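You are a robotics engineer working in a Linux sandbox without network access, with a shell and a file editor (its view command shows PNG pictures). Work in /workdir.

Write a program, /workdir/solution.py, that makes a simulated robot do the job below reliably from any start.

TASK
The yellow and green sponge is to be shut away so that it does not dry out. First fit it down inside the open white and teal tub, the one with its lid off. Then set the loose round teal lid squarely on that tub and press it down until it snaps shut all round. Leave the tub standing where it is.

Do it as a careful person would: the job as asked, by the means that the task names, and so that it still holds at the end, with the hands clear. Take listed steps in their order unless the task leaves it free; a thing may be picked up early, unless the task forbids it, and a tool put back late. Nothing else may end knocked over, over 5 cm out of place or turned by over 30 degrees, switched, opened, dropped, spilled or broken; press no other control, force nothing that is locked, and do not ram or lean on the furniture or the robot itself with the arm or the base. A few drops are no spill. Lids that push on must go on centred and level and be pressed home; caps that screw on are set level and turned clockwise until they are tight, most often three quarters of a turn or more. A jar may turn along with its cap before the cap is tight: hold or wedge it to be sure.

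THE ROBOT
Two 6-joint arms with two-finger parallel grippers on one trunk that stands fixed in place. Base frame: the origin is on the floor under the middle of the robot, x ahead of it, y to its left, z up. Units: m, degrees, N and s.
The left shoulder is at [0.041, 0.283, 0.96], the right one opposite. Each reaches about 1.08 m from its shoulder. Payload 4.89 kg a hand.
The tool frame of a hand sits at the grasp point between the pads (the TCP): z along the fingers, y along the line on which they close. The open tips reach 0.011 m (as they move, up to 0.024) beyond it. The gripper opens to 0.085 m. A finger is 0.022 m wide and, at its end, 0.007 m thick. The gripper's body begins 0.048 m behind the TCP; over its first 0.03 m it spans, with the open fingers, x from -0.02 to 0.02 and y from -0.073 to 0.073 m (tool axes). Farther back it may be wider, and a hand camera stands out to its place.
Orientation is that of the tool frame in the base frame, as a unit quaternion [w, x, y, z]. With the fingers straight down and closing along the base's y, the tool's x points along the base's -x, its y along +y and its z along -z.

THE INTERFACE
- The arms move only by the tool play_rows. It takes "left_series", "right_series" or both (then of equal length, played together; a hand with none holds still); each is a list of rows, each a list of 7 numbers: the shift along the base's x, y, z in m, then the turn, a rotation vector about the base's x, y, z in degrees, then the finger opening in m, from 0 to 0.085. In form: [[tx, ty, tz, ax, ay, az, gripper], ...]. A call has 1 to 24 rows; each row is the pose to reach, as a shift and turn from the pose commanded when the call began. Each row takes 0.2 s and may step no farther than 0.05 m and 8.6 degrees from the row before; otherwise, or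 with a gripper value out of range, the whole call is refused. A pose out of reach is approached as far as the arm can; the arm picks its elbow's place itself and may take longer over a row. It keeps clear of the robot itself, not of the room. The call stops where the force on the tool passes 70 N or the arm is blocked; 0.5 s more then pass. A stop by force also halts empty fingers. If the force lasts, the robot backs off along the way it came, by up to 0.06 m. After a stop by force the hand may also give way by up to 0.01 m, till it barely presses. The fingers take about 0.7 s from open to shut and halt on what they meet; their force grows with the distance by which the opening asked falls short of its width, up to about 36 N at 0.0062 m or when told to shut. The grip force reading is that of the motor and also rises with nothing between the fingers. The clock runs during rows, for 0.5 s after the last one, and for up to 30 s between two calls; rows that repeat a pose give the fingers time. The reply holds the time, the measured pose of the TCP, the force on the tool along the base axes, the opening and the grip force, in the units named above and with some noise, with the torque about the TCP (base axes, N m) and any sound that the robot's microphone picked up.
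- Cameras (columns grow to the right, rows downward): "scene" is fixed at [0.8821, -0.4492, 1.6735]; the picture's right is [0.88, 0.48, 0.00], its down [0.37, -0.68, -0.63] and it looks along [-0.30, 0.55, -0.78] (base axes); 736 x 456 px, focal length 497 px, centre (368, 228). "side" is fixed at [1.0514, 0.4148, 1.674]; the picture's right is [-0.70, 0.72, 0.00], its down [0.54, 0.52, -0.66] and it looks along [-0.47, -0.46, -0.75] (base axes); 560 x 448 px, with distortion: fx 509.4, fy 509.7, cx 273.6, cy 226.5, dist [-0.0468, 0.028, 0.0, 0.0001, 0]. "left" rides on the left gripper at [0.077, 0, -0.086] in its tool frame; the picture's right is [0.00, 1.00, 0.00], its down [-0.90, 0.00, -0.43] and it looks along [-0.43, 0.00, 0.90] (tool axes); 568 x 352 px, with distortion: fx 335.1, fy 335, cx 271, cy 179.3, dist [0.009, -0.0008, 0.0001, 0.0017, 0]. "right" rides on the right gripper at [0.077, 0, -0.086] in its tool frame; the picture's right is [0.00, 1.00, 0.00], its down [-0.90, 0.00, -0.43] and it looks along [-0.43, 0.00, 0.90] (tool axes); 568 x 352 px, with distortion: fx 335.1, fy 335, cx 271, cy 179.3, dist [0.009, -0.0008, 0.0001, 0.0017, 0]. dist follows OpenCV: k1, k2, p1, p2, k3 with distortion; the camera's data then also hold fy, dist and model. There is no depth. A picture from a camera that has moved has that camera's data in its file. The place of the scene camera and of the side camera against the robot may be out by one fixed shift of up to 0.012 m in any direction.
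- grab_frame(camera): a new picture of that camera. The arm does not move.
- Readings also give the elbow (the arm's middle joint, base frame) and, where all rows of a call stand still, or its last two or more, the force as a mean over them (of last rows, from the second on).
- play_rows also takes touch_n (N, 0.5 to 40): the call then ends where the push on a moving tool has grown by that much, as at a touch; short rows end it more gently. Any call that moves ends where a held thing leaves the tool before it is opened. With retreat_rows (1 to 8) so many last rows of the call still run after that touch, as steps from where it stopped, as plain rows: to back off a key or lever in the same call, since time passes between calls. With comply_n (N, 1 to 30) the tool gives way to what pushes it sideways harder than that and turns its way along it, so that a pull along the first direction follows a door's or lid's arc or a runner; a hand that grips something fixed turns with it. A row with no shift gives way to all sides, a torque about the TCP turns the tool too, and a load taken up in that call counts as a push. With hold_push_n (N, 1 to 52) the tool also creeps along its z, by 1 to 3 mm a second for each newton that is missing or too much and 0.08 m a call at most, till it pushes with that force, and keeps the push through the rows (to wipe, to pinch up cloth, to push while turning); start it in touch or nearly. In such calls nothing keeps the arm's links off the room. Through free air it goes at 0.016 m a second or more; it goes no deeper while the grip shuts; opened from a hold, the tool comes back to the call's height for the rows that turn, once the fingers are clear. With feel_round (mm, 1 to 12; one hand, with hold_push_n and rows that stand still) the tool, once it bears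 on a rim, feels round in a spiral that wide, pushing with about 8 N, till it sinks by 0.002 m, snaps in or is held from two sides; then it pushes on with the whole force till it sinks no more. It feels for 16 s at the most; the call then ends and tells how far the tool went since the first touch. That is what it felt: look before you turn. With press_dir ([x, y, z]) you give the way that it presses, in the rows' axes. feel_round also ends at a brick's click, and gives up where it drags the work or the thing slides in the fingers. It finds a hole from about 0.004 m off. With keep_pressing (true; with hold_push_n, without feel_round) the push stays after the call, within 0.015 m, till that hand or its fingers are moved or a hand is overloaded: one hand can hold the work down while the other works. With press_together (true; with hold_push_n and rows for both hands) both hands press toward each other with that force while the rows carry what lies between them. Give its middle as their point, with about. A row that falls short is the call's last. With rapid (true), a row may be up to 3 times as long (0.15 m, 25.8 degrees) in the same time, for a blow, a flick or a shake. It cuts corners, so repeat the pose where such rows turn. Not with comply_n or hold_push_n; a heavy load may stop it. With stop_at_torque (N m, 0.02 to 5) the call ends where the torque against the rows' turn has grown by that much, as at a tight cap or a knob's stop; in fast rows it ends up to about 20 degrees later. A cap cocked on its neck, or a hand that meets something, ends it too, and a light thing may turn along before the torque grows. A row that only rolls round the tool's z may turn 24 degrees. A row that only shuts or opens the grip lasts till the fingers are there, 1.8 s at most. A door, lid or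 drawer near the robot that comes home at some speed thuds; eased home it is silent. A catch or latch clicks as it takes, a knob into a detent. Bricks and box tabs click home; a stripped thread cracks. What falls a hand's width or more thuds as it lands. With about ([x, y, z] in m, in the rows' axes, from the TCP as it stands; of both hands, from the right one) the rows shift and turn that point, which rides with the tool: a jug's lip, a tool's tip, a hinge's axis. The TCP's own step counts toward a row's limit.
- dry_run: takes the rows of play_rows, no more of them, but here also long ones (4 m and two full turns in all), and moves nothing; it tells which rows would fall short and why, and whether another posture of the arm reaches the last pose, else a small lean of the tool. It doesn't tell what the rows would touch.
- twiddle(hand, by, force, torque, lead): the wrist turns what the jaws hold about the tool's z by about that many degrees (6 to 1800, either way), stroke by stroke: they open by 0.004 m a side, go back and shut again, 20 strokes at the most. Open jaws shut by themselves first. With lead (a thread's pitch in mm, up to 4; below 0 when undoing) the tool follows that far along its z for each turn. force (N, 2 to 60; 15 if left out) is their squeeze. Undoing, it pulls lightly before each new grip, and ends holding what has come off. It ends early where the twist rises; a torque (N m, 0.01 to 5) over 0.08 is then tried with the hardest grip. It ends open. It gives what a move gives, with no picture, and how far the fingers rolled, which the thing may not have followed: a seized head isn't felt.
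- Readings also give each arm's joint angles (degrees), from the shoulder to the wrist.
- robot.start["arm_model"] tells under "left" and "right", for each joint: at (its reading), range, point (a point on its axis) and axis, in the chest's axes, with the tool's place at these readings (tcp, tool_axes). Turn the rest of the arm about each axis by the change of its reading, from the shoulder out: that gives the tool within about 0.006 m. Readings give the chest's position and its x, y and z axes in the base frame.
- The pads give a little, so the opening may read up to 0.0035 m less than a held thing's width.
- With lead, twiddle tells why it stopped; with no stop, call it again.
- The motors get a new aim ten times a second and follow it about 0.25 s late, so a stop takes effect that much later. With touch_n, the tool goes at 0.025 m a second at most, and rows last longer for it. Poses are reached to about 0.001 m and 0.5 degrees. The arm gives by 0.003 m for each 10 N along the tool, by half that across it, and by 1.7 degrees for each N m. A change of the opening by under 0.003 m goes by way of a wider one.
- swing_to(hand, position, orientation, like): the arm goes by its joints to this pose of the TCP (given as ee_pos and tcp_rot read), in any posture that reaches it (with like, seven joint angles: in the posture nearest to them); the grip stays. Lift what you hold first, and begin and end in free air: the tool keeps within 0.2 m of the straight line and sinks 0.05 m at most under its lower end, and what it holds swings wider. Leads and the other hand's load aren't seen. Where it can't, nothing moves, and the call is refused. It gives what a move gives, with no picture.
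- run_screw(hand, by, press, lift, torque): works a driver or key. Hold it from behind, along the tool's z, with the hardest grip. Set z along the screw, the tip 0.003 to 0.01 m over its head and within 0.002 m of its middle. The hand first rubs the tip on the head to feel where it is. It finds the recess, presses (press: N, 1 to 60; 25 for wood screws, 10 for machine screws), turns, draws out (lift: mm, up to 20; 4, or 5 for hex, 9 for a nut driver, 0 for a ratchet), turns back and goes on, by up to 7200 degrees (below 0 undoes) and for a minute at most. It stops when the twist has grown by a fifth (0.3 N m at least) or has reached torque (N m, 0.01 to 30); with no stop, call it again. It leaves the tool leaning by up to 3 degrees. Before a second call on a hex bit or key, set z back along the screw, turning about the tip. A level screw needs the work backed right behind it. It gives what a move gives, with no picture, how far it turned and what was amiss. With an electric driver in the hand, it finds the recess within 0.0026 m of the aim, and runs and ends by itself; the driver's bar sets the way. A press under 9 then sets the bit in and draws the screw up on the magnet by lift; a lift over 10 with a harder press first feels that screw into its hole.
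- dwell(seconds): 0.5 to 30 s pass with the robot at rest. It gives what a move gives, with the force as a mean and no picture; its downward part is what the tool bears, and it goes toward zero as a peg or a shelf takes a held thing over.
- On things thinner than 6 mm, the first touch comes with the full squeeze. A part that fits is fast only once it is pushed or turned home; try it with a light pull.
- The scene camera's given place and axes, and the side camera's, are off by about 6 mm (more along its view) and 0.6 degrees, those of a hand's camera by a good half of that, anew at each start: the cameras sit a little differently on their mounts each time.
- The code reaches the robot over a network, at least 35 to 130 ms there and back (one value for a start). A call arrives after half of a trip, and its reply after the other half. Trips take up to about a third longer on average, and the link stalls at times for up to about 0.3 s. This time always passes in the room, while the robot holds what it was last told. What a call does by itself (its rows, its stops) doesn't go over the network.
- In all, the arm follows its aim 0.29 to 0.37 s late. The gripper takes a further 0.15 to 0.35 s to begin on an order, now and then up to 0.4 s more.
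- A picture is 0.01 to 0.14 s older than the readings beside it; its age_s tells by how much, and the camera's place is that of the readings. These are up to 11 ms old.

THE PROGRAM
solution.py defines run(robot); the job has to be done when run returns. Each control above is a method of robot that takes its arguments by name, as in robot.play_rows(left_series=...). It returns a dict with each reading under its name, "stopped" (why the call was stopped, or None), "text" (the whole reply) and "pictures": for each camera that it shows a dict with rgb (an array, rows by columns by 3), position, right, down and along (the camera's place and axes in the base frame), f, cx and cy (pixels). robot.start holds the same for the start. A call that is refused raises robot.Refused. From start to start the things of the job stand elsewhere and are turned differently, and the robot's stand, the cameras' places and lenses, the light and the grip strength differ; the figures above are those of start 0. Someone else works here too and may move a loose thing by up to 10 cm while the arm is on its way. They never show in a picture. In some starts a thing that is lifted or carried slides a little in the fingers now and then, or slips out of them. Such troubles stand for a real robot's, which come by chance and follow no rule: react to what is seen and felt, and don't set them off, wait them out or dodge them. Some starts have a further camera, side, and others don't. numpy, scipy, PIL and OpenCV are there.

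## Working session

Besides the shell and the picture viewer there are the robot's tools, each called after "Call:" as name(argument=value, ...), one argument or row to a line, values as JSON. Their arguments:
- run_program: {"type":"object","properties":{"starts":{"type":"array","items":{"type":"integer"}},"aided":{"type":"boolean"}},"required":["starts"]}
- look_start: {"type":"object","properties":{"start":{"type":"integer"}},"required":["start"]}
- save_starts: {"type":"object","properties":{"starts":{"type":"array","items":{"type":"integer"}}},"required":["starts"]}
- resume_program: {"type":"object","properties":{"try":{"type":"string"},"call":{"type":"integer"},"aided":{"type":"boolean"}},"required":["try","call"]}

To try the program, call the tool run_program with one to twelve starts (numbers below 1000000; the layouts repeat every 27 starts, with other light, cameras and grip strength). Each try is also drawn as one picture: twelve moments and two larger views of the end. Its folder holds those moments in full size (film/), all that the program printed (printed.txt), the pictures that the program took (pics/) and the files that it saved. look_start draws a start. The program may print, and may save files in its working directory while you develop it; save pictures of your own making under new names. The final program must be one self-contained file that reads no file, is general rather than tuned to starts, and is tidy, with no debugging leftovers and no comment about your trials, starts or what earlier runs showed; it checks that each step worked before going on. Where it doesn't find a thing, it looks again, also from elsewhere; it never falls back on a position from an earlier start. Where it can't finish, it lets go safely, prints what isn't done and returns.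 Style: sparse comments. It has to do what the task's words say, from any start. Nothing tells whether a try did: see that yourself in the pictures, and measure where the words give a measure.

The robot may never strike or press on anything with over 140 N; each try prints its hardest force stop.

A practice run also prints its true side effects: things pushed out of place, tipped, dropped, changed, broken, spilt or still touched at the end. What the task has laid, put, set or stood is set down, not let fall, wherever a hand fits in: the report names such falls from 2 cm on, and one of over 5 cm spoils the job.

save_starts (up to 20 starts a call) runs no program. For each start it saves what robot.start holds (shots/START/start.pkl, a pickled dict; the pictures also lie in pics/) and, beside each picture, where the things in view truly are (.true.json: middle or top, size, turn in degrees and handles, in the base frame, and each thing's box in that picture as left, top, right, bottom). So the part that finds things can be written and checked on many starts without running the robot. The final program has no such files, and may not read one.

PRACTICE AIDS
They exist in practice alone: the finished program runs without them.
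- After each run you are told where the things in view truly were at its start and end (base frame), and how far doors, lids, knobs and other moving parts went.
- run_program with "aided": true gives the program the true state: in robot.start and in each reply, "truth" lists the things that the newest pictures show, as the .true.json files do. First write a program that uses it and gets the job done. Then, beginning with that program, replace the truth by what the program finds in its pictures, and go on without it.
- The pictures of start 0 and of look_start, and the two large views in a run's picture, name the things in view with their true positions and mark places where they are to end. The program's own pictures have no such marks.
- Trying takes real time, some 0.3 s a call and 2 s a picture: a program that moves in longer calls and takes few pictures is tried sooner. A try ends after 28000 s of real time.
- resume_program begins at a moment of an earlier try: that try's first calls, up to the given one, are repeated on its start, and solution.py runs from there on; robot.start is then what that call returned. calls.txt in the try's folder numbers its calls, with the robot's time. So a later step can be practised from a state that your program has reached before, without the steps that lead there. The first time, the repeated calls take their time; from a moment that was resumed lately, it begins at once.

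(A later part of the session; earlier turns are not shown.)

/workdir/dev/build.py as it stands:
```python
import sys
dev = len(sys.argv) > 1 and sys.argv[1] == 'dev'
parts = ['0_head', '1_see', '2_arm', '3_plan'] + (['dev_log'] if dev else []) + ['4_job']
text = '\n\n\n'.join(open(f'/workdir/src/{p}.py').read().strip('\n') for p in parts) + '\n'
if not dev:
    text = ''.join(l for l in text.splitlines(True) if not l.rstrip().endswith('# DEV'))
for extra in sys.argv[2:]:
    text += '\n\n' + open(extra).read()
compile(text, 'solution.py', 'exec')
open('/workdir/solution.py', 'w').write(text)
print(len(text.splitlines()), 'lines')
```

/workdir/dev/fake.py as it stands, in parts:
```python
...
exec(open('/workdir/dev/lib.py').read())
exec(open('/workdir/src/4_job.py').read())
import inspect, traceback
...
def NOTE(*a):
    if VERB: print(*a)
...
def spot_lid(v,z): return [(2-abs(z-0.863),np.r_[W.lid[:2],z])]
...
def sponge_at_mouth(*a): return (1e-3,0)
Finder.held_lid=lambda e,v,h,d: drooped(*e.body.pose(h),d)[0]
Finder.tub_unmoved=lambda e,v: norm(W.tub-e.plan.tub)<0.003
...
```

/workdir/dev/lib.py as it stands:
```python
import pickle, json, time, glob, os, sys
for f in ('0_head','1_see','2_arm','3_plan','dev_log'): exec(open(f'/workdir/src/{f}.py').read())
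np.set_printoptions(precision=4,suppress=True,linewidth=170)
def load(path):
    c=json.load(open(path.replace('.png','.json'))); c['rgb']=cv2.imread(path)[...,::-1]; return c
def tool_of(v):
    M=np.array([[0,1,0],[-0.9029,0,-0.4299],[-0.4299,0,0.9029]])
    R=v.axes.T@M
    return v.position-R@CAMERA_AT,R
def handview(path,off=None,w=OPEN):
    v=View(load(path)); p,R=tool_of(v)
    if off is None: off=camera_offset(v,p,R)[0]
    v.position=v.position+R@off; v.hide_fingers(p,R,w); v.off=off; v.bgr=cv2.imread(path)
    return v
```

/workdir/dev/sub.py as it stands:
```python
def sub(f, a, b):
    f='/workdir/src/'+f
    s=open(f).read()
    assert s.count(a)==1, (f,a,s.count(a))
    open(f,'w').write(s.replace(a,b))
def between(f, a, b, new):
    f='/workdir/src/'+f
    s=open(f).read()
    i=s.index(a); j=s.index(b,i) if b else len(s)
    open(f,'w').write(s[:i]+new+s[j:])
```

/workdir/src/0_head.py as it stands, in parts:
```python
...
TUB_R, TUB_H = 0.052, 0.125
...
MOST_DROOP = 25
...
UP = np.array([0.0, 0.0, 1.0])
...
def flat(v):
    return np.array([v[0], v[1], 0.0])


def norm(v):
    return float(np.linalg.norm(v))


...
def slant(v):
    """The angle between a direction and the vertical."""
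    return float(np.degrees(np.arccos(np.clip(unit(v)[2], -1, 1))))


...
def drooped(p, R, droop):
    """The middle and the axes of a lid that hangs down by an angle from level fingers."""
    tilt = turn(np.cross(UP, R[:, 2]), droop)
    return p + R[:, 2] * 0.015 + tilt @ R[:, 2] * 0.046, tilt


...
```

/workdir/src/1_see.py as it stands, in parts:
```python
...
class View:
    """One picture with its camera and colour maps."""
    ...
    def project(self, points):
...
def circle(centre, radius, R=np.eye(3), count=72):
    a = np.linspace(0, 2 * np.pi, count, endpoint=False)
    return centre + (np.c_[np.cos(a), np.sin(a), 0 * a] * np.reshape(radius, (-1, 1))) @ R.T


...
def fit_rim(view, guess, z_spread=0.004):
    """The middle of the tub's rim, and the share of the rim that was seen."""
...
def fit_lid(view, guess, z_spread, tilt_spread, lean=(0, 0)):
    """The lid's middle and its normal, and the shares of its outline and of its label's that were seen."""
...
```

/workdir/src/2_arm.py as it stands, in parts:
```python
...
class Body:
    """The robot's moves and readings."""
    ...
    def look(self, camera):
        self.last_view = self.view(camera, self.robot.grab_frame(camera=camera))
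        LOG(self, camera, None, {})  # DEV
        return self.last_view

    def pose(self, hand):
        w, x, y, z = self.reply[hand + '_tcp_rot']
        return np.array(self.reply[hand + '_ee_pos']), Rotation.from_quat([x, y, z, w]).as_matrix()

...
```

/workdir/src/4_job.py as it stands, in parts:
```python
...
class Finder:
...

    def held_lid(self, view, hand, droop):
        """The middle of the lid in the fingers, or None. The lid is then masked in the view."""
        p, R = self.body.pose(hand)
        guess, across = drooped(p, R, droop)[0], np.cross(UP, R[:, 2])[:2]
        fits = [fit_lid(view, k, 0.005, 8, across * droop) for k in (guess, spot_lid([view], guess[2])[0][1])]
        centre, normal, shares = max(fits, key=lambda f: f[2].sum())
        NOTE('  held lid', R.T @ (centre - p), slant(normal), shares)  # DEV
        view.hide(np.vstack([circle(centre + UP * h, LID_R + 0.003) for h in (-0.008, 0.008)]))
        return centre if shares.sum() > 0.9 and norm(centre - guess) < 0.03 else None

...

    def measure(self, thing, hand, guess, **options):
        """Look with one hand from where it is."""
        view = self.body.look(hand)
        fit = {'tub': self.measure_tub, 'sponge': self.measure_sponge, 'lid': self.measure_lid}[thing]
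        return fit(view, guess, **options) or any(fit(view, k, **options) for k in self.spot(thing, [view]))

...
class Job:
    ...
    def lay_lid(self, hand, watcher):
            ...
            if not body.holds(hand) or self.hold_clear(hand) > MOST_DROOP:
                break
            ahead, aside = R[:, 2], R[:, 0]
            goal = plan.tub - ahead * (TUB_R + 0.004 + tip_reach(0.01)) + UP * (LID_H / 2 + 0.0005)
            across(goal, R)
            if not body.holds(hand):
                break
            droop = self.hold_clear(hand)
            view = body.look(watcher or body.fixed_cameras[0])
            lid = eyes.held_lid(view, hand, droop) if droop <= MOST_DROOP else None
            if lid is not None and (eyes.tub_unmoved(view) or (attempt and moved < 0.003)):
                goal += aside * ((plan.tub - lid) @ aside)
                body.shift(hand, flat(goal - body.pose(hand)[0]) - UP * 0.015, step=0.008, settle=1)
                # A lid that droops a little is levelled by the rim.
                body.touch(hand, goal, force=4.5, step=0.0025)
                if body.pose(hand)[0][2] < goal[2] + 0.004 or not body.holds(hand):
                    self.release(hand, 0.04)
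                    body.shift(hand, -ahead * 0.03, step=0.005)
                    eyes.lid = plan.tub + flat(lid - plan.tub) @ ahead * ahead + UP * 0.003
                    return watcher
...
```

View /workdir/runs/030_start1001/film.png

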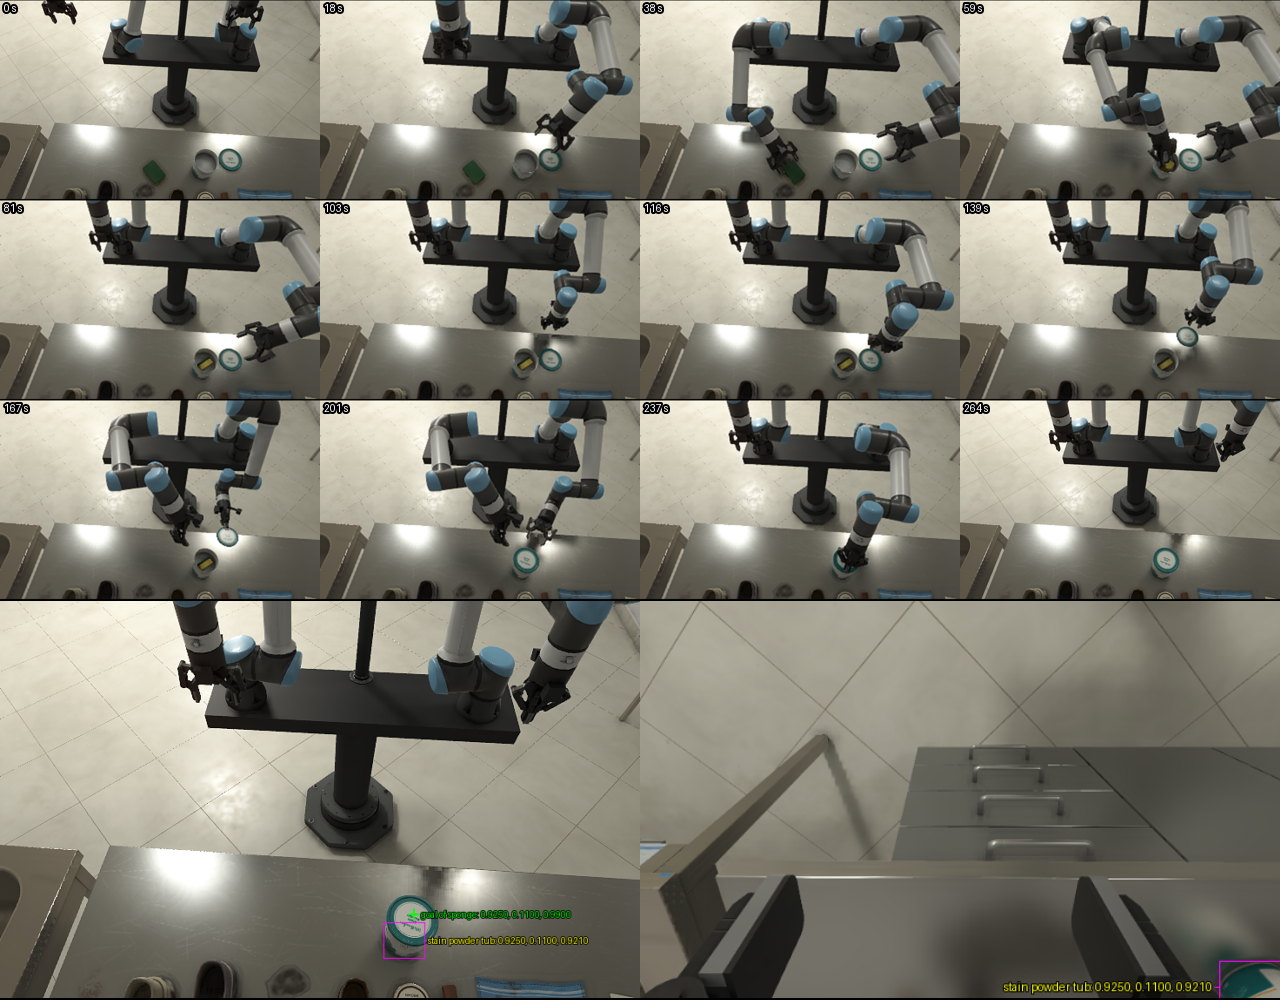

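```bash
cd /workdir && for s in 1001 1002 1003 1004 1005 1006 1007 1008 1009 1010 1011 1012; do echo == $s; grep -E "held lid|unmoved" runs/030_start$s/log.txt | cut -c1-150; done; grep -n -B8 -A22 -m1 "held lid" runs/030_start1007/log.txt | cut -c1-170
```

```text
== 1001
  held lid [-0.0005 -0.0015  0.0585] 2.402758397051598 [0.9028 0.9583]
  unmoved [ 0.0001 -0.0002  0.    ] 0.25
== 1002
  held lid [-0.0028 -0.0024  0.0608] 1.5460664626634224 [0.9028 0.9167]
  unmoved [0. 0. 0.] 0.0
  held lid [-0.0029 -0.0021  0.0602] 1.833797601208206 [0.8889 0.9306]
  unmoved [0.0214 0.0106 0.    ] 0.09722222222222222
== 1003
  held lid [-0.0006 -0.001   0.0596] 1.7299493193584472 [0.8889 0.9306]
  unmoved [-0.0004 -0.0005  0.    ] 0.25
== 1004
  held lid [-0.0027 -0.0022  0.0585] 1.9745995597516184 [0.9306 0.9444]
  unmoved [-0.     -0.0002  0.    ] 0.375
== 1005
  held lid [-0.0026 -0.0017  0.0604] 3.5369679669863463 [0.8194 0.9722]
  unmoved [ 0.0002 -0.0001  0.    ] 0.20833333333333334
== 1006
  held lid [ 0.0013 -0.0016  0.0611] 2.126827651475725 [0.9028 0.9167]
  unmoved [-0.  0.  0.] 0.4166666666666667
== 1007
  held lid [-0.001  -0.018   0.0557] 19.101314326636953 [0.875  0.9306]
  unmoved [0. 0. 0.] 0.0
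  held lid [-0.0009 -0.0135  0.057 ] 14.14521313392307 [0.9167 0.9167]
  unmoved [0. 0. 0.] 0.0
== 1008
  held lid [ 0.0005 -0.0023  0.0557] 1.5575762556051451 [0.9444 0.9306]
  unmoved [0.0216 0.0016 0.    ] 0.1111111111111111
  held lid [ 0.0006 -0.0024  0.0559] 2.141831352885063 [0.9444 0.9306]
  unmoved [0.021  0.0014 0.    ] 0.125
== 1009
  held lid [-0.0018 -0.0012  0.0579] 2.1466319319505662 [0.9306 0.9167]
  unmoved [0. 0. 0.] 0.0
  held lid [-0.0017 -0.002   0.0579] 2.1145091374897445 [0.9167 0.9167]
  unmoved [0. 0. 0.] 0.0
== 1010
  held lid [-0.0015 -0.0022  0.0586] 3.004682446473044 [0.9444 0.9583]
  unmoved [ 0.0006 -0.0002  0.    ] 0.1388888888888889
  held lid [-0.0015 -0.0027  0.0588] 2.7783620719413094 [0.9444 0.9583]
  unmoved [-0.0007 -0.0006  0.    ] 0.125
== 1011
  held lid [-0.0026 -0.0108  0.0529] 11.929071855124718 [0.8611 0.9306]
  unmoved [-0.0002 -0.0004  0.    ] 0.3888888888888889
== 1012
  held lid [-0.0031 -0.0034  0.0605] 2.842408635928307 [0.9167 0.9167]
  unmoved [-0.0006 -0.0002  0.    ] 0.2916666666666667
90-  rim [ 0.8936 -0.037   0.9818] 1.0
91-  #76 look left
92-  droop 21
93-  #77 166.5 l 5  [0.7091, 0.2016, 1.0684] F [-0.6, -0.5, -0.4] w 0.0103 23.5  
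94-  #78 169.6 l 12  [0.8254, 0.0018, 1.0684] F [1.0, 0.0, -0.4] w 0.0103 23.5  
95-  #79 look left
96-  droop 21
97-  #80 look right
98:  held lid [-0.001  -0.018   0.0557] 19.101314326636953 [0.875  0.9306]
99-  unmoved [0. 0. 0.] 0.0
100-  #81 173.1 l 12  [0.7062, 0.2005, 1.0684] F [0.1, -0.3, 0.7] w 0.0103 23.6  
101-  #82 look right
102-  rim [ 0.8935 -0.037   0.9818] 1.0
103-  #83 look left
104-  droop 21
105-  #84 176.6 l 12  [0.8247, 0.0015, 1.0694] F [0.1, 1.0, -0.5] w 0.0095 23.6  
106-  #85 look left
107-  droop 15
108-  #86 look right
109-  held lid [-0.0009 -0.0135  0.057 ] 14.14521313392307 [0.9167 0.9167]
110-  unmoved [0. 0. 0.] 0.0
111-  #87 178.3 l 3  [0.8247, 0.0016, 1.0544] F [0.0, 0.3, 0.3] w 0.0095 23.6  
112-  #88 183.8 l 24 {'touch_n': 4.5} [0.8239, 0.0027, 0.9935] F [-0.5, 0.7, 0.8] w 0.0095 23.8  
113-  #89 185.3 l 4 {'touch_n': 4.5} [0.8234, 0.0024, 0.9882] F [-1.5, 0.8, 4.8] w 0.0095 23.6  
114-  #90 188.4 l 6  [0.8232, 0.0024, 0.9881] F [0.0, 0.0, 0.1] w 0.0402 0.2  
115-  #91 190.9 l 9  [0.7968, 0.0163, 0.9869] F [-1.0, -0.5, 0.2] w 0.0402 0.0  
116-  #92 look right
117-  lid [ 0.8755 -0.0272  0.9857] [-5.2271  1.9967] 1.0 1.0
118-nudge left [-0.018   0.0097  0.    ] [-0.9342  0.3568  0.    ] [ 15.9584  36.8828  86.9361  33.8254 -77.6388  -0.0026]
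119-  #93 192.8 l 3  [0.7968, 0.0163, 0.9868] F [-0.5, 0.1, 0.4] w 0.0604 0.1  
120-  #94 197.1 l 18  [0.7954, 0.0159, 0.9808] F [0.4, -0.1, 0.0] w 0.0604 0.1  
```

```bash
cd /workdir && cat > dev/t14.py <<'E'
exec(open('/workdir/dev/lib.py').read())
import re
ims=[]
for d in sorted(glob.glob('runs/030_start*')):
    L=open(d+'/log.txt').read().split('\n')
    i=next(k for k,l in enumerate(L) if 'held lid' in l)
    tub=np.array(re.findall(r'-?\d+\.\d*',next(l for l in L[i::-1] if l.startswith('  rim')))[:3],float)
    off=np.array(eval(re.search(r"'left': \(array\((\[[^\]]*\])",next(l for l in L if l.startswith('map'))).group(1)))
    for f in sorted(glob.glob(d+'/pics/*left.png')):
        v=View(load(f)); p,R=tool_of(v)
        if abs(R[2,2])<0.05 and norm(flat(p-tub))<0.09 and p[2]>1.0:
            v=handview(f,off,0.0093); out=[]
            for e in ([0,0,0],[0.008,0,0],[0,0.008,0],[-0.02,0.0,0],[0.03,-0.03,0]):
                rim,share=fit_rim(v,tub+e,0.001); out.append('%s %.2f'%((1000*(rim-tub-e))[:2].round(1),share))
            print(d[-4:],*out,sep=' | ')
            im=v.bgr.copy()
            for u in v.project(circle(tub,TUB_R,count=24)): cv2.circle(im,tuple(u.astype(int)),1,(0,0,255),-1)
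            ims.append(im[:,:380]); break
cv2.imwrite('/tmp/m.png',np.vstack([np.hstack(ims[i:i+4]) for i in (0,4,8)]))
E
python3 dev/t14.py
```

```text
1001 | [ 3.2 -3.4] 0.64 | [-4.1 -1.4] 0.65 | [  3.2 -11.4] 0.64 | [1.3 9.7] 0.43 | [-1.6  1.9] 0.29
1002 | [ 3.4 -0.5] 0.62 | [-4.5 -0.6] 0.62 | [ 3.4 -8.5] 0.62 | [23.4 -0.5] 0.61 | [19.8 -4.5] 0.58
1003 | [-5.6  5.7] 0.46 | [-0.8 -5. ] 0.38 | [-5.8  7.4] 0.46 | [-2.7  1.6] 0.31 | [ 4.2 13.6] 0.35
1004 | [ 2.9 -2.8] 0.67 | [-5.1 -2.8] 0.67 | [  2.9 -10.7] 0.67 | [22.8 -2.7] 0.67 | [22.7  0.1] 0.33
1005 | [0.8 0.1] 0.54 | [-7.1  0.2] 0.58 | [ 0.8 -7.9] 0.54 | [20.9  0.2] 0.54 | [16.  -0.4] 0.35
1006 | [ 2. -0.] 0.71 | [-6. -0.] 0.71 | [ 1.9 -8. ] 0.71 | [21.9 -0. ] 0.72 | [19.4 -7.8] 0.28
1007 | [ 0.5 -1. ] 0.83 | [-7.6 -1. ] 0.83 | [ 0.3 -9. ] 0.85 | [-2.   9.2] 0.38 | [2.1 5.8] 0.43
1008 | [ 5.1 -6.5] 0.54 | [-2.9 -6.5] 0.54 | [  5.1 -14.5] 0.53 | [4.  9.9] 0.32 | [10.1  3.9] 0.42
1009 | [ 2.9 -4.6] 0.68 | [-5.1 -4.6] 0.68 | [  2.9 -12.6] 0.68 | [ 4.5 12. ] 0.35 | [15.8 -8.9] 0.43
1010 | [ 7. -5.] 0.61 | [-1. -5.] 0.60 | [  7. -13.] 0.61 | [-6.8  3.6] 0.35 | [14.8 -4.4] 0.42
1011 | [ 3.7 -2.2] 0.68 | [-4.4 -2.2] 0.69 | [  3.6 -10.2] 0.69 | [-0.8  7.9] 0.33 | [-2.8  4.6] 0.44
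1012 | [ 4.4 -0.9] 0.65 | [-3.5 -0.9] 0.65 | [ 4.3 -8.9] 0.68 | [24.4 -0.9] 0.65 | [-5.9 13.4] 0.39
```

View /tmp/m.png

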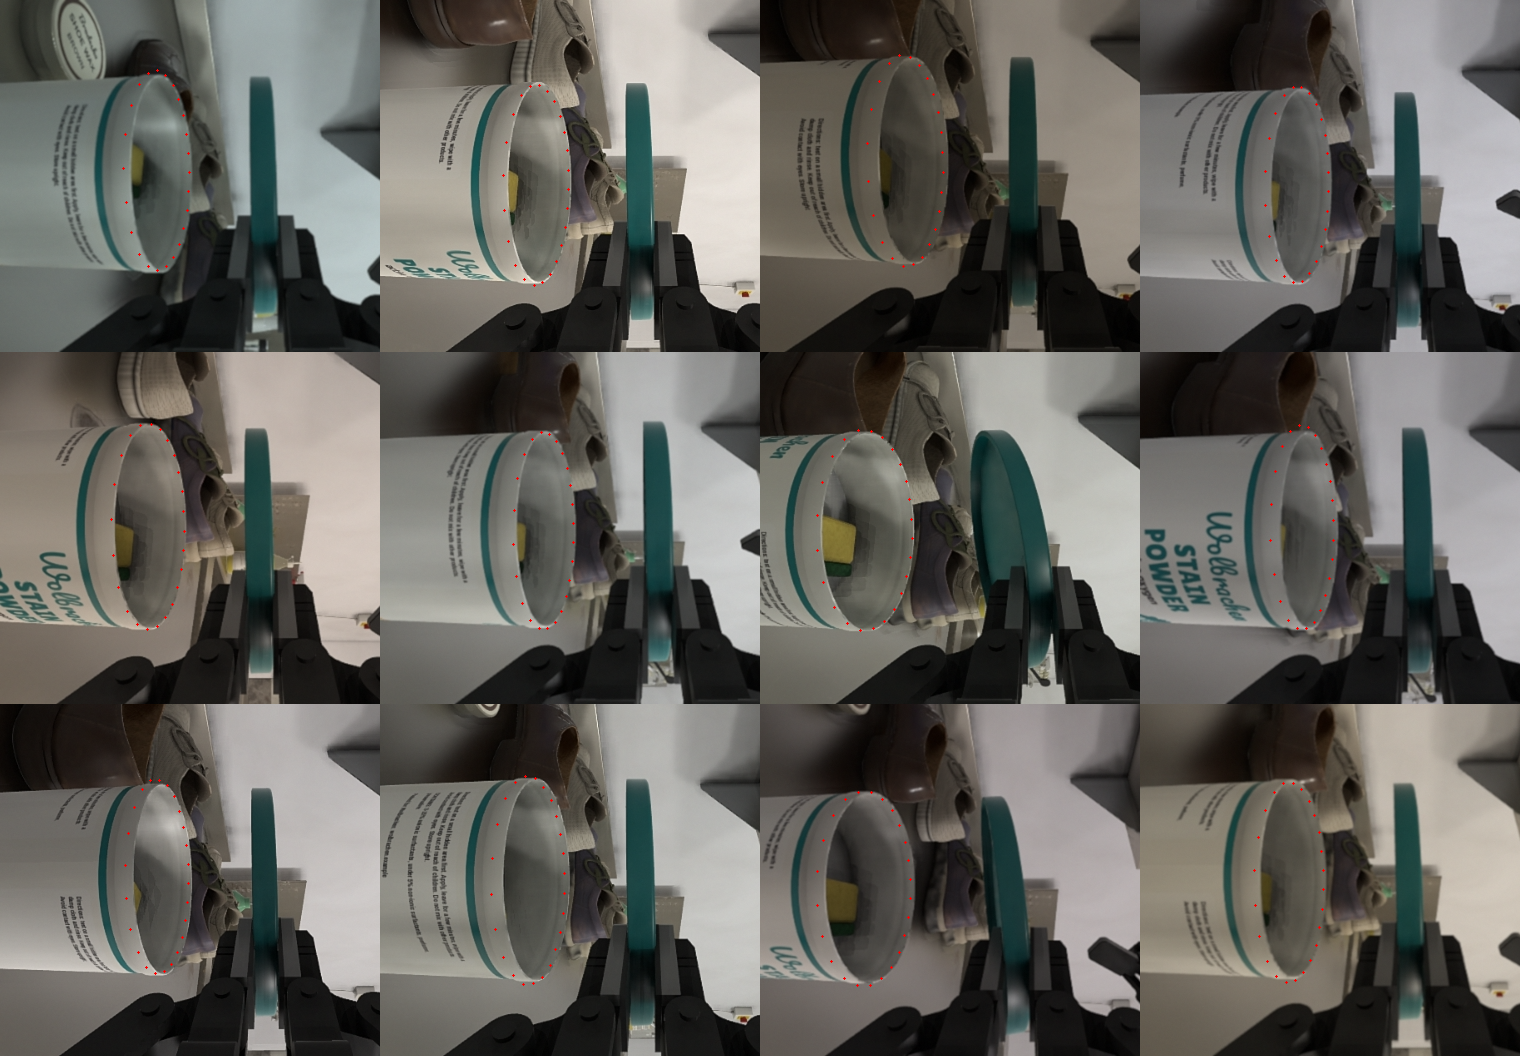

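```bash
cd /workdir && sed -i 's/fit_rim(v,tub+e,0.001)/fit_rim(v,tub+e,0.01)/; s/(1000\*(rim-tub-e))\[:2\].round(1)/(1000*(rim-tub-e)).round(0)/' dev/t14.py && python3 dev/t14.py
```

```text
1001 | [ 0. -2.  1.] 0.65 | [-8. -2.  1.] 0.65 | [  0. -10.   1.] 0.67 | [ 0. 10.  0.] 0.40 | [ 5. -2. -2.] 0.29
1002 | [0. 2. 2.] 0.68 | [-8.  2.  2.] 0.68 | [ 0. -6.  2.] 0.68 | [20.  2.  2.] 0.69 | [15. -2.  2.] 0.53
1003 | [ 0. -0.  3.] 0.64 | [-7. -0.  3.] 0.65 | [ 0. -8.  3.] 0.65 | [-1.  1. -2.] 0.35 | [-1.  2. -6.] 0.44
1004 | [-1. -0.  2.] 0.74 | [-9. -0.  2.] 0.74 | [-1. -8.  2.] 0.74 | [-8.  3.  0.] 0.21 | [-14.  14.  -3.] 0.51
1005 | [-2.  3.  2.] 0.67 | [-10.   3.   2.] 0.67 | [-2. -5.  2.] 0.67 | [18.  3.  2.] 0.65 | [13.  3.  2.] 0.46
1006 | [-0.  2.  1.] 0.67 | [-8.  2.  1.] 0.67 | [-0. -6.  1.] 0.67 | [20.  2.  1.] 0.68 | [-14.  15.  -4.] 0.47
1007 | [-0. -0.  1.] 0.89 | [-8. -0.  1.] 0.89 | [-0. -8.  1.] 0.92 | [ 5. -3. -5.] 0.40 | [5. 4. 2.] 0.35
1008 | [-0. -3.  2.] 0.65 | [-8. -3.  2.] 0.65 | [ -0. -11.   2.] 0.65 | [20. -3.  2.] 0.64 | [-4. -0. -5.] 0.43
1009 | [ 1. -3.  1.] 0.64 | [-7. -3.  1.] 0.64 | [  1. -11.   1.] 0.64 | [-5. -1. -3.] 0.29 | [-2. 10. -3.] 0.33
1010 | [ 2. -2.  2.] 0.68 | [-6. -2.  2.] 0.68 | [  2. -10.   2.] 0.68 | [-5.  2. -1.] 0.33 | [-6.  5. -2.] 0.35
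1011 | [ 2. -1.  2.] 0.83 | [-6. -1.  2.] 0.86 | [ 2. -9.  2.] 0.86 | [-0.  7. -0.] 0.36 | [-12.  10.   3.] 0.42
1012 | [1. 1. 2.] 0.69 | [-7.  1.  2.] 0.69 | [ 1. -7.  2.] 0.69 | [ 5.  6. -3.] 0.38 | [-6. 13. -0.] 0.39
```

```bash
cd /workdir && python3 - <<'E'
exec(open('/workdir/dev/sub.py').read())
between('4_job.py','    def held_lid(','    def measure(self, thing','''    def held_lid(self, hand, camera, droop):
        """The middle of the lid in the fingers, or None."""
        view, (p, R) = self.body.look(camera), self.body.pose(hand)
        guess, across = drooped(p, R, droop)[0], np.cross(UP, R[:, 2])[:2]
        fits = [fit_lid(view, k, 0.005, 8, across * droop) for k in (guess, spot_lid([view], guess[2])[0][1])]
        centre, normal, shares = max(fits, key=lambda f: f[2].sum())
        NOTE('  held lid', R.T @ (centre - p), slant(normal), shares)  # DEV
        return centre if shares.sum() > 0.9 and norm(centre - guess) < 0.03 else None

    def tub_unmoved(self, view):
        rim, share = fit_rim(view, self.plan.tub, 0.01)
        NOTE('  unmoved', rim - self.plan.tub, share)  # DEV
        return share > 0.55 and norm(flat(rim - self.plan.tub)) < 0.005

''')
sub('4_job.py','''            view = body.look(watcher or body.fixed_cameras[0])
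            lid = eyes.held_lid(view, hand, droop) if droop <= MOST_DROOP else None
            if lid is not None and (eyes.tub_unmoved(view) or (attempt and moved < 0.003)):
''','''            ready = droop <= MOST_DROOP and (eyes.tub_unmoved(body.last_view) or (attempt and moved < 0.003))
            lid = eyes.held_lid(hand, watcher or body.fixed_cameras[0], droop) if ready else None
            if lid is not None:
''')
sub('4_job.py','''        centre, normal, shares = max(fits, key=lambda f: f[2].sum())
        NOTE('  held lid', R.T @ (centre - p), slant(normal), shares)  # DEV
''','''        centre, _, shares = max(fits, key=lambda f: f[2].sum())
        NOTE('  held lid', R.T @ (centre - p), shares)  # DEV
''')
s=open('/workdir/dev/fake.py').read()
s=s.replace("Finder.held_lid=lambda e,v,h,d:","Finder.held_lid=lambda e,h,v,d:")
open('/workdir/dev/fake.py','w').write(s)
E
cat > dev/noside.py <<'E'
_binit = Body.__init__
def binit(self, robot):
    _binit(self, robot)
    self.fixed_cameras = ['scene']
Body.__init__ = binit
E
python3 dev/fake.py 0 4; python3 dev/build.py dev dev/noside.py; python3 -c "print([(s,s%27) for s in range(2011,2027)])"
```

```text
0 lid [-0.005  0.042] tub [0.735 0.004] when 0 calls 92 ok [] 3s
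1 sponge [ 0.046 -0.015] tub [ 0.863 -0.033] when 0 calls 91 ok [] 2s
2 lid [-0.027  0.085] tub [0.928 0.112] when 0 calls 94 ok [] 3s
3 lid [0.007 0.088] tub [ 0.894 -0.056] when 0 calls 93 ok [] 2s
1536 lines
[(2011, 13), (2012, 14), (2013, 15), (2014, 16), (2015, 17), (2016, 18), (2017, 19), (2018, 20), (2019, 21), (2020, 22), (2021, 23), (2022, 24), (2023, 25), (2024, 26), (2025, 0), (2026, 1)]
```

Call:
run_program(
  starts=[2011,2012,2013,2014,2015,2016,2017,2018,2019,2020,2021,2022],
)

```text
start 2011: the program ran to its end; ended at 254 s after 117 calls; force stops 0; side effects: none; picture: runs/031_start2011/film.png
truly, at the start (base frame, m): sponge middle [0.727, -0.149, 0.874]; stain powder tub middle [0.723, 0.055, 0.921], turned 30.0 degrees
truly, at the end (base frame, m): sponge middle [0.714, 0.048, 0.909]; stain powder tub middle [0.723, 0.053, 0.921], turned 30.0 degrees; lid middle [0.723, 0.053, 0.982], turned -122.0 degrees
truly, parts that move: top drawer slides from 0 (shut) to 440 (open) mm: 0 at the start, 0 to 0 on the way, 0 at the end; right cupboard door turns from 0 (shut) to 95 (open) degrees: 0 at the start, 0 to 0 on the way, 0 at the end
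The sponge is in the tub and the lid has snapped shut.

start 2012: the program ran to its end; ended at 252 s after 113 calls; force stops 0; side effects: none; picture: runs/031_start2012/film.png
truly, at the start (base frame, m): sponge middle [0.847, -0.164, 0.874]; stain powder tub middle [0.808, 0.068, 0.921], turned 46.0 degrees
truly, at the end (base frame, m): sponge middle [0.798, 0.064, 0.909]; stain powder tub middle [0.808, 0.068, 0.921], turned 44.0 degrees
truly, parts that move: top drawer slides from 0 (shut) to 440 (open) mm: 0 at the start, 0 to 0 on the way, 0 at the end; right cupboard door turns from 0 (shut) to 95 (open) degrees: 0 at the start, 0 to 0 on the way, 0 at the end
The sponge is in the tub and the lid has snapped shut.

start 2013: the program ran to its end; ended at 268 s after 123 calls; force stops 0; side effects: none; picture: runs/031_start2013/film.png
truly, at the start (base frame, m): sponge middle [0.697, -0.12, 0.874]; stain powder tub middle [0.778, 0.031, 0.921], turned 76.0 degrees
truly, at the end (base frame, m): sponge middle [0.765, 0.021, 0.909]; stain powder tub middle [0.777, 0.029, 0.921], turned 76.0 degrees
truly, parts that move: top drawer slides from 0 (shut) to 440 (open) mm: 0 at the start, 0 to 0 on the way, 0 at the end; second drawer slides from 0 (shut) to 440 (open) mm: 0 at the start, 0 to 0 on the way, 0 at the end; right cupboard door turns from 0 (shut) to 95 (open) degrees: 0 at the start, 0 to 0 on the way, 0 at the end
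The sponge is in the tub and the lid has snapped shut.

start 2014: the program ran to its end; ended at 251 s after 112 calls; force stops 0; side effects: none; picture: runs/031_start2014/film.png
truly, at the start (base frame, m): sponge middle [0.839, -0.155, 0.874]; stain powder tub middle [0.847, 0.066, 0.921], turned 68.0 degrees
truly, at the end (base frame, m): sponge middle [0.835, 0.065, 0.91]; stain powder tub middle [0.844, 0.066, 0.921], turned 67.0 degrees
truly, parts that move: top drawer slides from 0 (shut) to 440 (open) mm: 0 at the start, 0 to 0 on the way, 0 at the end; right cupboard door turns from 0 (shut) to 95 (open) degrees: 0 at the start, 0 to 0 on the way, 0 at the end
The sponge is in the tub and the lid has snapped shut.

start 2015: the program ran to its end; ended at 233 s after 109 calls; force stops 0; side effects: none; picture: runs/031_start2015/film.png
truly, at the start (base frame, m): sponge middle [0.803, -0.368, 0.874]; stain powder tub middle [0.768, -0.17, 0.921], turned -141.0 degrees
truly, at the end (base frame, m): sponge middle [0.763, -0.182, 0.91]; stain powder tub middle [0.767, -0.175, 0.921], turned -145.0 degrees; lid middle [0.767, -0.175, 0.982], turned -128.0 degrees
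truly, parts that move: top drawer slides from 0 (shut) to 440 (open) mm: 0 at the start, 0 to 0 on the way, 0 at the end; second drawer slides from 0 (shut) to 440 (open) mm: 0 at the start, 0 to 0 on the way, 0 at the end; right cupboard door turns from 0 (shut) to 95 (open) degrees: 0 at the start, 0 to 0 on the way, 0 at the end
The sponge is in the tub and the lid has snapped shut.

start 2016: the program ran to its end; ended at 260 s after 117 calls; force stops 0; side effects: none; picture: runs/031_start2016/film.png
truly, at the start (base frame, m): sponge middle [0.706, -0.201, 0.874]; stain powder tub middle [0.83, 0.093, 0.921], turned 129.0 degrees; lid middle [0.77, 0.25, 0.863], turned -90.0 degrees
truly, at the end (base frame, m): sponge middle [0.821, 0.081, 0.909]; stain powder tub middle [0.829, 0.089, 0.921], turned 131.0 degrees
truly, parts that move: top drawer slides from 0 (shut) to 440 (open) mm: 0 at the start, 0 to 0 on the way, 0 at the end; right cupboard door turns from 0 (shut) to 95 (open) degrees: 0 at the start, 0 to 0 on the way, 0 at the end
The sponge is in the tub and the lid has snapped shut.

start 2017: the program ran to its end; ended at 249 s after 115 calls; force stops 0; side effects: none; picture: runs/031_start2017/film.png
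truly, at the start (base frame, m): sponge middle [0.796, -0.255, 0.874]; stain powder tub middle [0.786, 0.02, 0.921], turned 87.0 degrees
truly, at the end (base frame, m): sponge middle [0.778, 0.011, 0.909]; stain powder tub middle [0.786, 0.019, 0.921], turned 87.0 degrees
truly, parts that move: top drawer slides from 0 (shut) to 440 (open) mm: 0 at the start, 0 to 0 on the way, 0 at the end; right cupboard door turns from 0 (shut) to 95 (open) degrees: 0 at the start, 0 to 0 on the way, 0 at the end
The sponge is in the tub and the lid has snapped shut.

start 2018: the program ran to its end; ended at 275 s after 124 calls; force stops 0; side effects: none; picture: runs/031_start2018/film.png
truly, at the start (base frame, m): sponge middle [0.905, -0.262, 0.874]; stain powder tub middle [0.889, -0.08, 0.921], turned 50.0 degrees
truly, at the end (base frame, m): sponge middle [0.877, -0.087, 0.909]; stain powder tub middle [0.886, -0.082, 0.921], turned 52.0 degrees
truly, parts that move: top drawer slides from 0 (shut) to 440 (open) mm: 0 at the start, 0 to 0 on the way, 0 at the end; second drawer slides from 0 (shut) to 440 (open) mm: 0 at the start, 0 to 0 on the way, 0 at the end; right cupboard door turns from 0 (shut) to 95 (open) degrees: 0 at the start, 0 to 0 on the way, 0 at the end
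The sponge is in the tub and the lid has snapped shut.

start 2019: the program ran to its end; ended at 263 s after 115 calls; force stops 0; side effects: none; picture: runs/031_start2019/film.png
truly, at the start (base frame, m): sponge middle [0.846, -0.383, 0.874]; stain powder tub middle [0.75, 0.03, 0.921], turned 132.0 degrees
truly, at the end (base frame, m): sponge middle [0.742, 0.024, 0.909]; stain powder tub middle [0.752, 0.029, 0.921], turned 134.0 degrees
truly, parts that move: top drawer slides from 0 (shut) to 440 (open) mm: 0 at the start, 0 to 0 on the way, 0 at the end; right cupboard door turns from 0 (shut) to 95 (open) degrees: 0 at the start, 0 to 0 on the way, 0 at the end
The sponge is in the tub and the lid has snapped shut.

start 2020: the program ran to its end; ended at 249 s after 113 calls; force stops 0; side effects: none; picture: runs/031_start2020/film.png
truly, at the start (base frame, m): sponge middle [0.918, -0.225, 0.874]; stain powder tub middle [0.879, -0.059, 0.921], turned -55.0 degrees
truly, at the end (base frame, m): sponge middle [0.872, -0.063, 0.909]; stain powder tub middle [0.878, -0.06, 0.921], turned -55.0 degrees
truly, parts that move: top drawer slides from 0 (shut) to 440 (open) mm: 0 at the start, 0 to 0 on the way, 0 at the end; second drawer slides from 0 (shut) to 440 (open) mm: 0 at the start, 0 to 0 on the way, 0 at the end; right cupboard door turns from 0 (shut) to 95 (open) degrees: 0 at the start, 0 to 0 on the way, 0 at the end
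The sponge is in the tub and the lid has snapped shut.

start 2021: the program ran to its end; ended at 268 s after 115 calls; force stops 0; side effects: none; picture: runs/031_start2021/film.png
truly, at the start (base frame, m): sponge middle [0.731, -0.208, 0.874]; stain powder tub middle [0.87, 0.009, 0.921], turned -143.0 degrees
truly, at the end (base frame, m): sponge middle [0.863, -0.003, 0.909]; stain powder tub middle [0.87, 0.005, 0.921], turned -141.0 degrees
truly, parts that move: top drawer slides from 0 (shut) to 440 (open) mm: 0 at the start, 0 to 0 on the way, 0 at the end; second drawer slides from 0 (shut) to 440 (open) mm: 0 at the start, 0 to 0 on the way, 0 at the end; right cupboard door turns from 0 (shut) to 95 (open) degrees: 0 at the start, 0 to 0 on the way, 0 at the end
The sponge is in the tub and the lid has snapped shut.

start 2022: the program ran to its end; ended at 255 s after 115 calls; force stops 0; side effects: none; picture: runs/031_start2022/film.png
truly, at the start (base frame, m): sponge middle [0.8, -0.111, 0.874]; stain powder tub middle [0.79, 0.054, 0.921], turned 136.0 degrees
truly, at the end (base frame, m): sponge middle [0.78, 0.047, 0.909]; stain powder tub middle [0.789, 0.054, 0.921], turned 135.0 degrees
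truly, parts that move: top drawer slides from 0 (shut) to 440 (open) mm: 0 at the start, 0 to 0 on the way, 0 at the end; right cupboard door turns from 0 (shut) to 95 (open) degrees: 0 at the start, 0 to 0 on the way, 0 at the end
The sponge is in the tub and the lid has snapped shut.
```

```bash
cd /workdir && cat > dev/brief.sh <<'E'
for d in runs/$1_start*; do echo "$(basename $d) | map $(grep '^map' $d/log.txt | awk '{printf "%.1f ",$2}')| droop $(grep '  droop' $d/log.txt | awk '{printf "%s ",$2}')| nudges $(grep -c '^nudge' $d/log.txt) | jam $(grep -c '^jam' $d/log.txt) | plans $(grep -c '^plan' $d/log.txt) pulls $(grep -c '^table error' $d/log.txt) | trouble $(grep -c '^trouble' $d/log.txt) | press $(grep '^press' $d/log.txt | awk '{printf "%s%s%.1f ",$2,substr($3,1,1),$4*1000}') | surveys $(grep -c 'look scene' $d/log.txt) | unmoved $(grep unmoved $d/log.txt | awk '{printf "%.2f ",$NF}')"; done
E
bash dev/brief.sh 031; python3 - <<'E'
import cv2,glob,numpy as np
ims=[]
for d in sorted(glob.glob('/workdir/runs/03[01]_start*')):
    im=cv2.imread(d+'/film.png')[820:1000,130:530].copy(); cv2.putText(im,d[-4:],(4,16),0,0.55,(0,255,255),1); ims.append(im)
cv2.imwrite('/tmp/m.png',np.vstack([np.hstack(ims[i:i+4]) for i in range(0,24,4)]))
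E
```

```text
031_start2011 | map 2.5 | droop 3 3 | nudges 1 | jam 0 | plans 1 pulls 1 | trouble 1 | press 20T0.5 20F0.4 20F0.5 20F0.5 20F0.4  | surveys 1 | unmoved 0.68 
031_start2012 | map 2.5 | droop 21 18 | nudges 1 | jam 0 | plans 1 pulls 1 | trouble 0 | press 20T0.8 20F0.8 20F0.6 20F0.5 20F0.4  | surveys 1 | unmoved 0.83 
031_start2013 | map 2.6 | droop 21 15 | nudges 1 | jam 2 | plans 1 pulls 1 | trouble 0 | press 20T1.3 20F1.3 20F1.3 20F1.3 20F1.3  | surveys 1 | unmoved 0.79 
031_start2014 | map 2.7 | droop 0 0 | nudges 1 | jam 0 | plans 1 pulls 1 | trouble 0 | press 20T0.2 20F0.1 20F-0.0 20F-0.0 20F-0.0  | surveys 1 | unmoved 0.65 
031_start2015 | map 3.2 | droop 3 3 | nudges 1 | jam 0 | plans 1 pulls 1 | trouble 0 | press 20T-0.3 20F-0.2 20F-0.2 20F-0.3 20F-0.4  | surveys 1 | unmoved 0.69 
031_start2016 | map 2.6 | droop 0 3 | nudges 1 | jam 1 | plans 1 pulls 1 | trouble 0 | press 20T0.2 20F0.4 20F0.3 20F0.3 20F0.3  | surveys 1 | unmoved 0.62 
031_start2017 | map 2.8 | droop 0 0 | nudges 1 | jam 0 | plans 1 pulls 1 | trouble 0 | press 20T0.3 20F0.1 20F0.3 20F0.3 20F0.2  | surveys 1 | unmoved 0.68 
031_start2018 | map 2.4 | droop 3 3 | nudges 1 | jam 1 | plans 2 pulls 1 | trouble 0 | press 20T0.4 20F0.5 20F0.5 20F0.4 20F0.5  | surveys 1 | unmoved 0.64 
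031_start2019 | map 2.9 | droop 0 3 | nudges 1 | jam 0 | plans 1 pulls 1 | trouble 0 | press 20T-0.2 20F-0.2 20F-0.2 20F-0.1 20F-0.2  | surveys 1 | unmoved 0.60 
031_start2020 | map 3.3 | droop 0 0 | nudges 1 | jam 0 | plans 1 pulls 1 | trouble 0 | press 20T0.2 20F0.3 20F0.2 20F0.1 20F0.0  | surveys 1 | unmoved 0.72 
031_start2021 | map 2.9 | droop 21 15 | nudges 1 | jam 0 | plans 1 pulls 1 | trouble 0 | press 20T0.7 20F0.6 20F0.7 20F0.6 20F0.5  | surveys 1 | unmoved 0.76 
031_start2022 | map 2.7 | droop 24 24 | nudges 1 | jam 0 | plans 1 pulls 1 | trouble 0 | press 20T0.9 20F0.7 20F0.7 20F0.9 20F0.8  | surveys 1 | unmoved 0.90 
```

View /tmp/m.png

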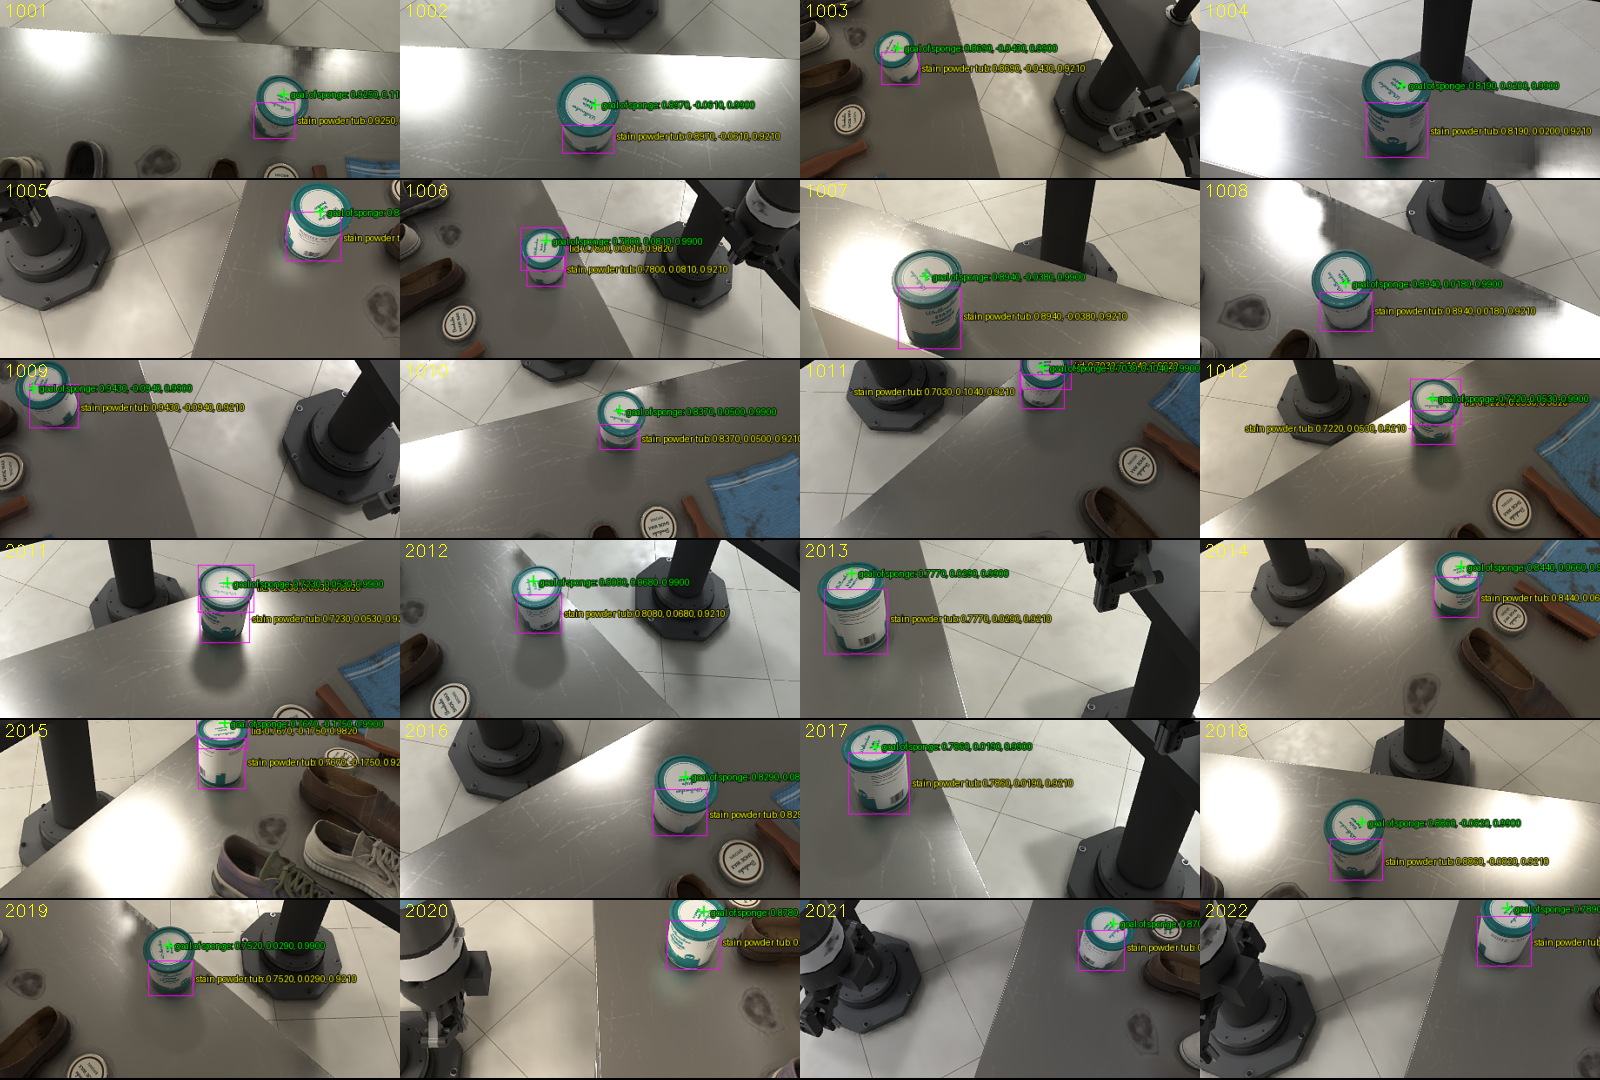

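```bash
cd /workdir && grep -B12 -A6 ^trouble runs/031_start2011/log.txt | cut -c1-260; ls runs | tail -30
```

```text
table error 0.0019439630588329315 True 0.0 0.0
  #53 113.1 l 3  [0.8411, 0.1993, 0.882] F [-0.1, 1.3, 0.0] w 0.0503 0.1  
  #54 117.0 l 16  [0.7071, 0.1986, 0.8815] F [0.3, 0.2, 0.4] w 0.0503 0.0  
  #55 118.3 l 3  [0.7124, 0.1985, 0.8821] F [1.0, 0.1, -0.7] w 0.0503 0.0  
  #56 120.0 l 5  [0.7129, 0.1984, 0.9321] F [0.1, 0.4, 0.8] w 0.0503 0.1  
  #57 122.0 l 3  [0.713, 0.1984, 0.9321] F [0.0, 0.1, -0.9] w 0.085 0.0  
  #58 123.1 l 2  [0.7135, 0.197, 0.961] F [0.3, 0.3, 0.6] w 0.085 0.1  
  #59 125.2 l 7  [0.649, 0.1999, 1.0036] F [0.6, 0.4, -0.1] w 0.085 0.1  
  #60 look left
  lid [0.6472 0.1971 0.8625] [-0.5278  0.3345] 1.0 1.0
  #61 127.3 l 3  [0.6491, 0.1999, 1.0035] F [-1.1, -0.9, -0.1] w 0.0351 0.0  
  #62 130.7 l 13  [0.4996, 0.3602, 1.1918] F [0.3, -0.7, 0.8] w 0.0351 0.1  
trouble Refused('it found no way there; nothing moved')                                 orientation=[float(v) for v in (w, x, y, z)])
                                     ^^^^^^^^^^^^^^^^^^^^^^^^^^^^^^^^^^^^^^^^^^^^^
           ~~~~~~~~~~~~^^
027_start36
027_start4
027_start5
027_start6
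028_start20
029_start20
030_start1001
030_start1002
030_start1003
030_start1004
030_start1005
030_start1006
030_start1007
030_start1008
030_start1009
030_start1010
030_start1011
030_start1012
031_start2011
031_start2012
031_start2013
031_start2014
031_start2015
031_start2016
031_start2017
031_start2018
031_start2019
031_start2020
031_start2021
031_start2022
```

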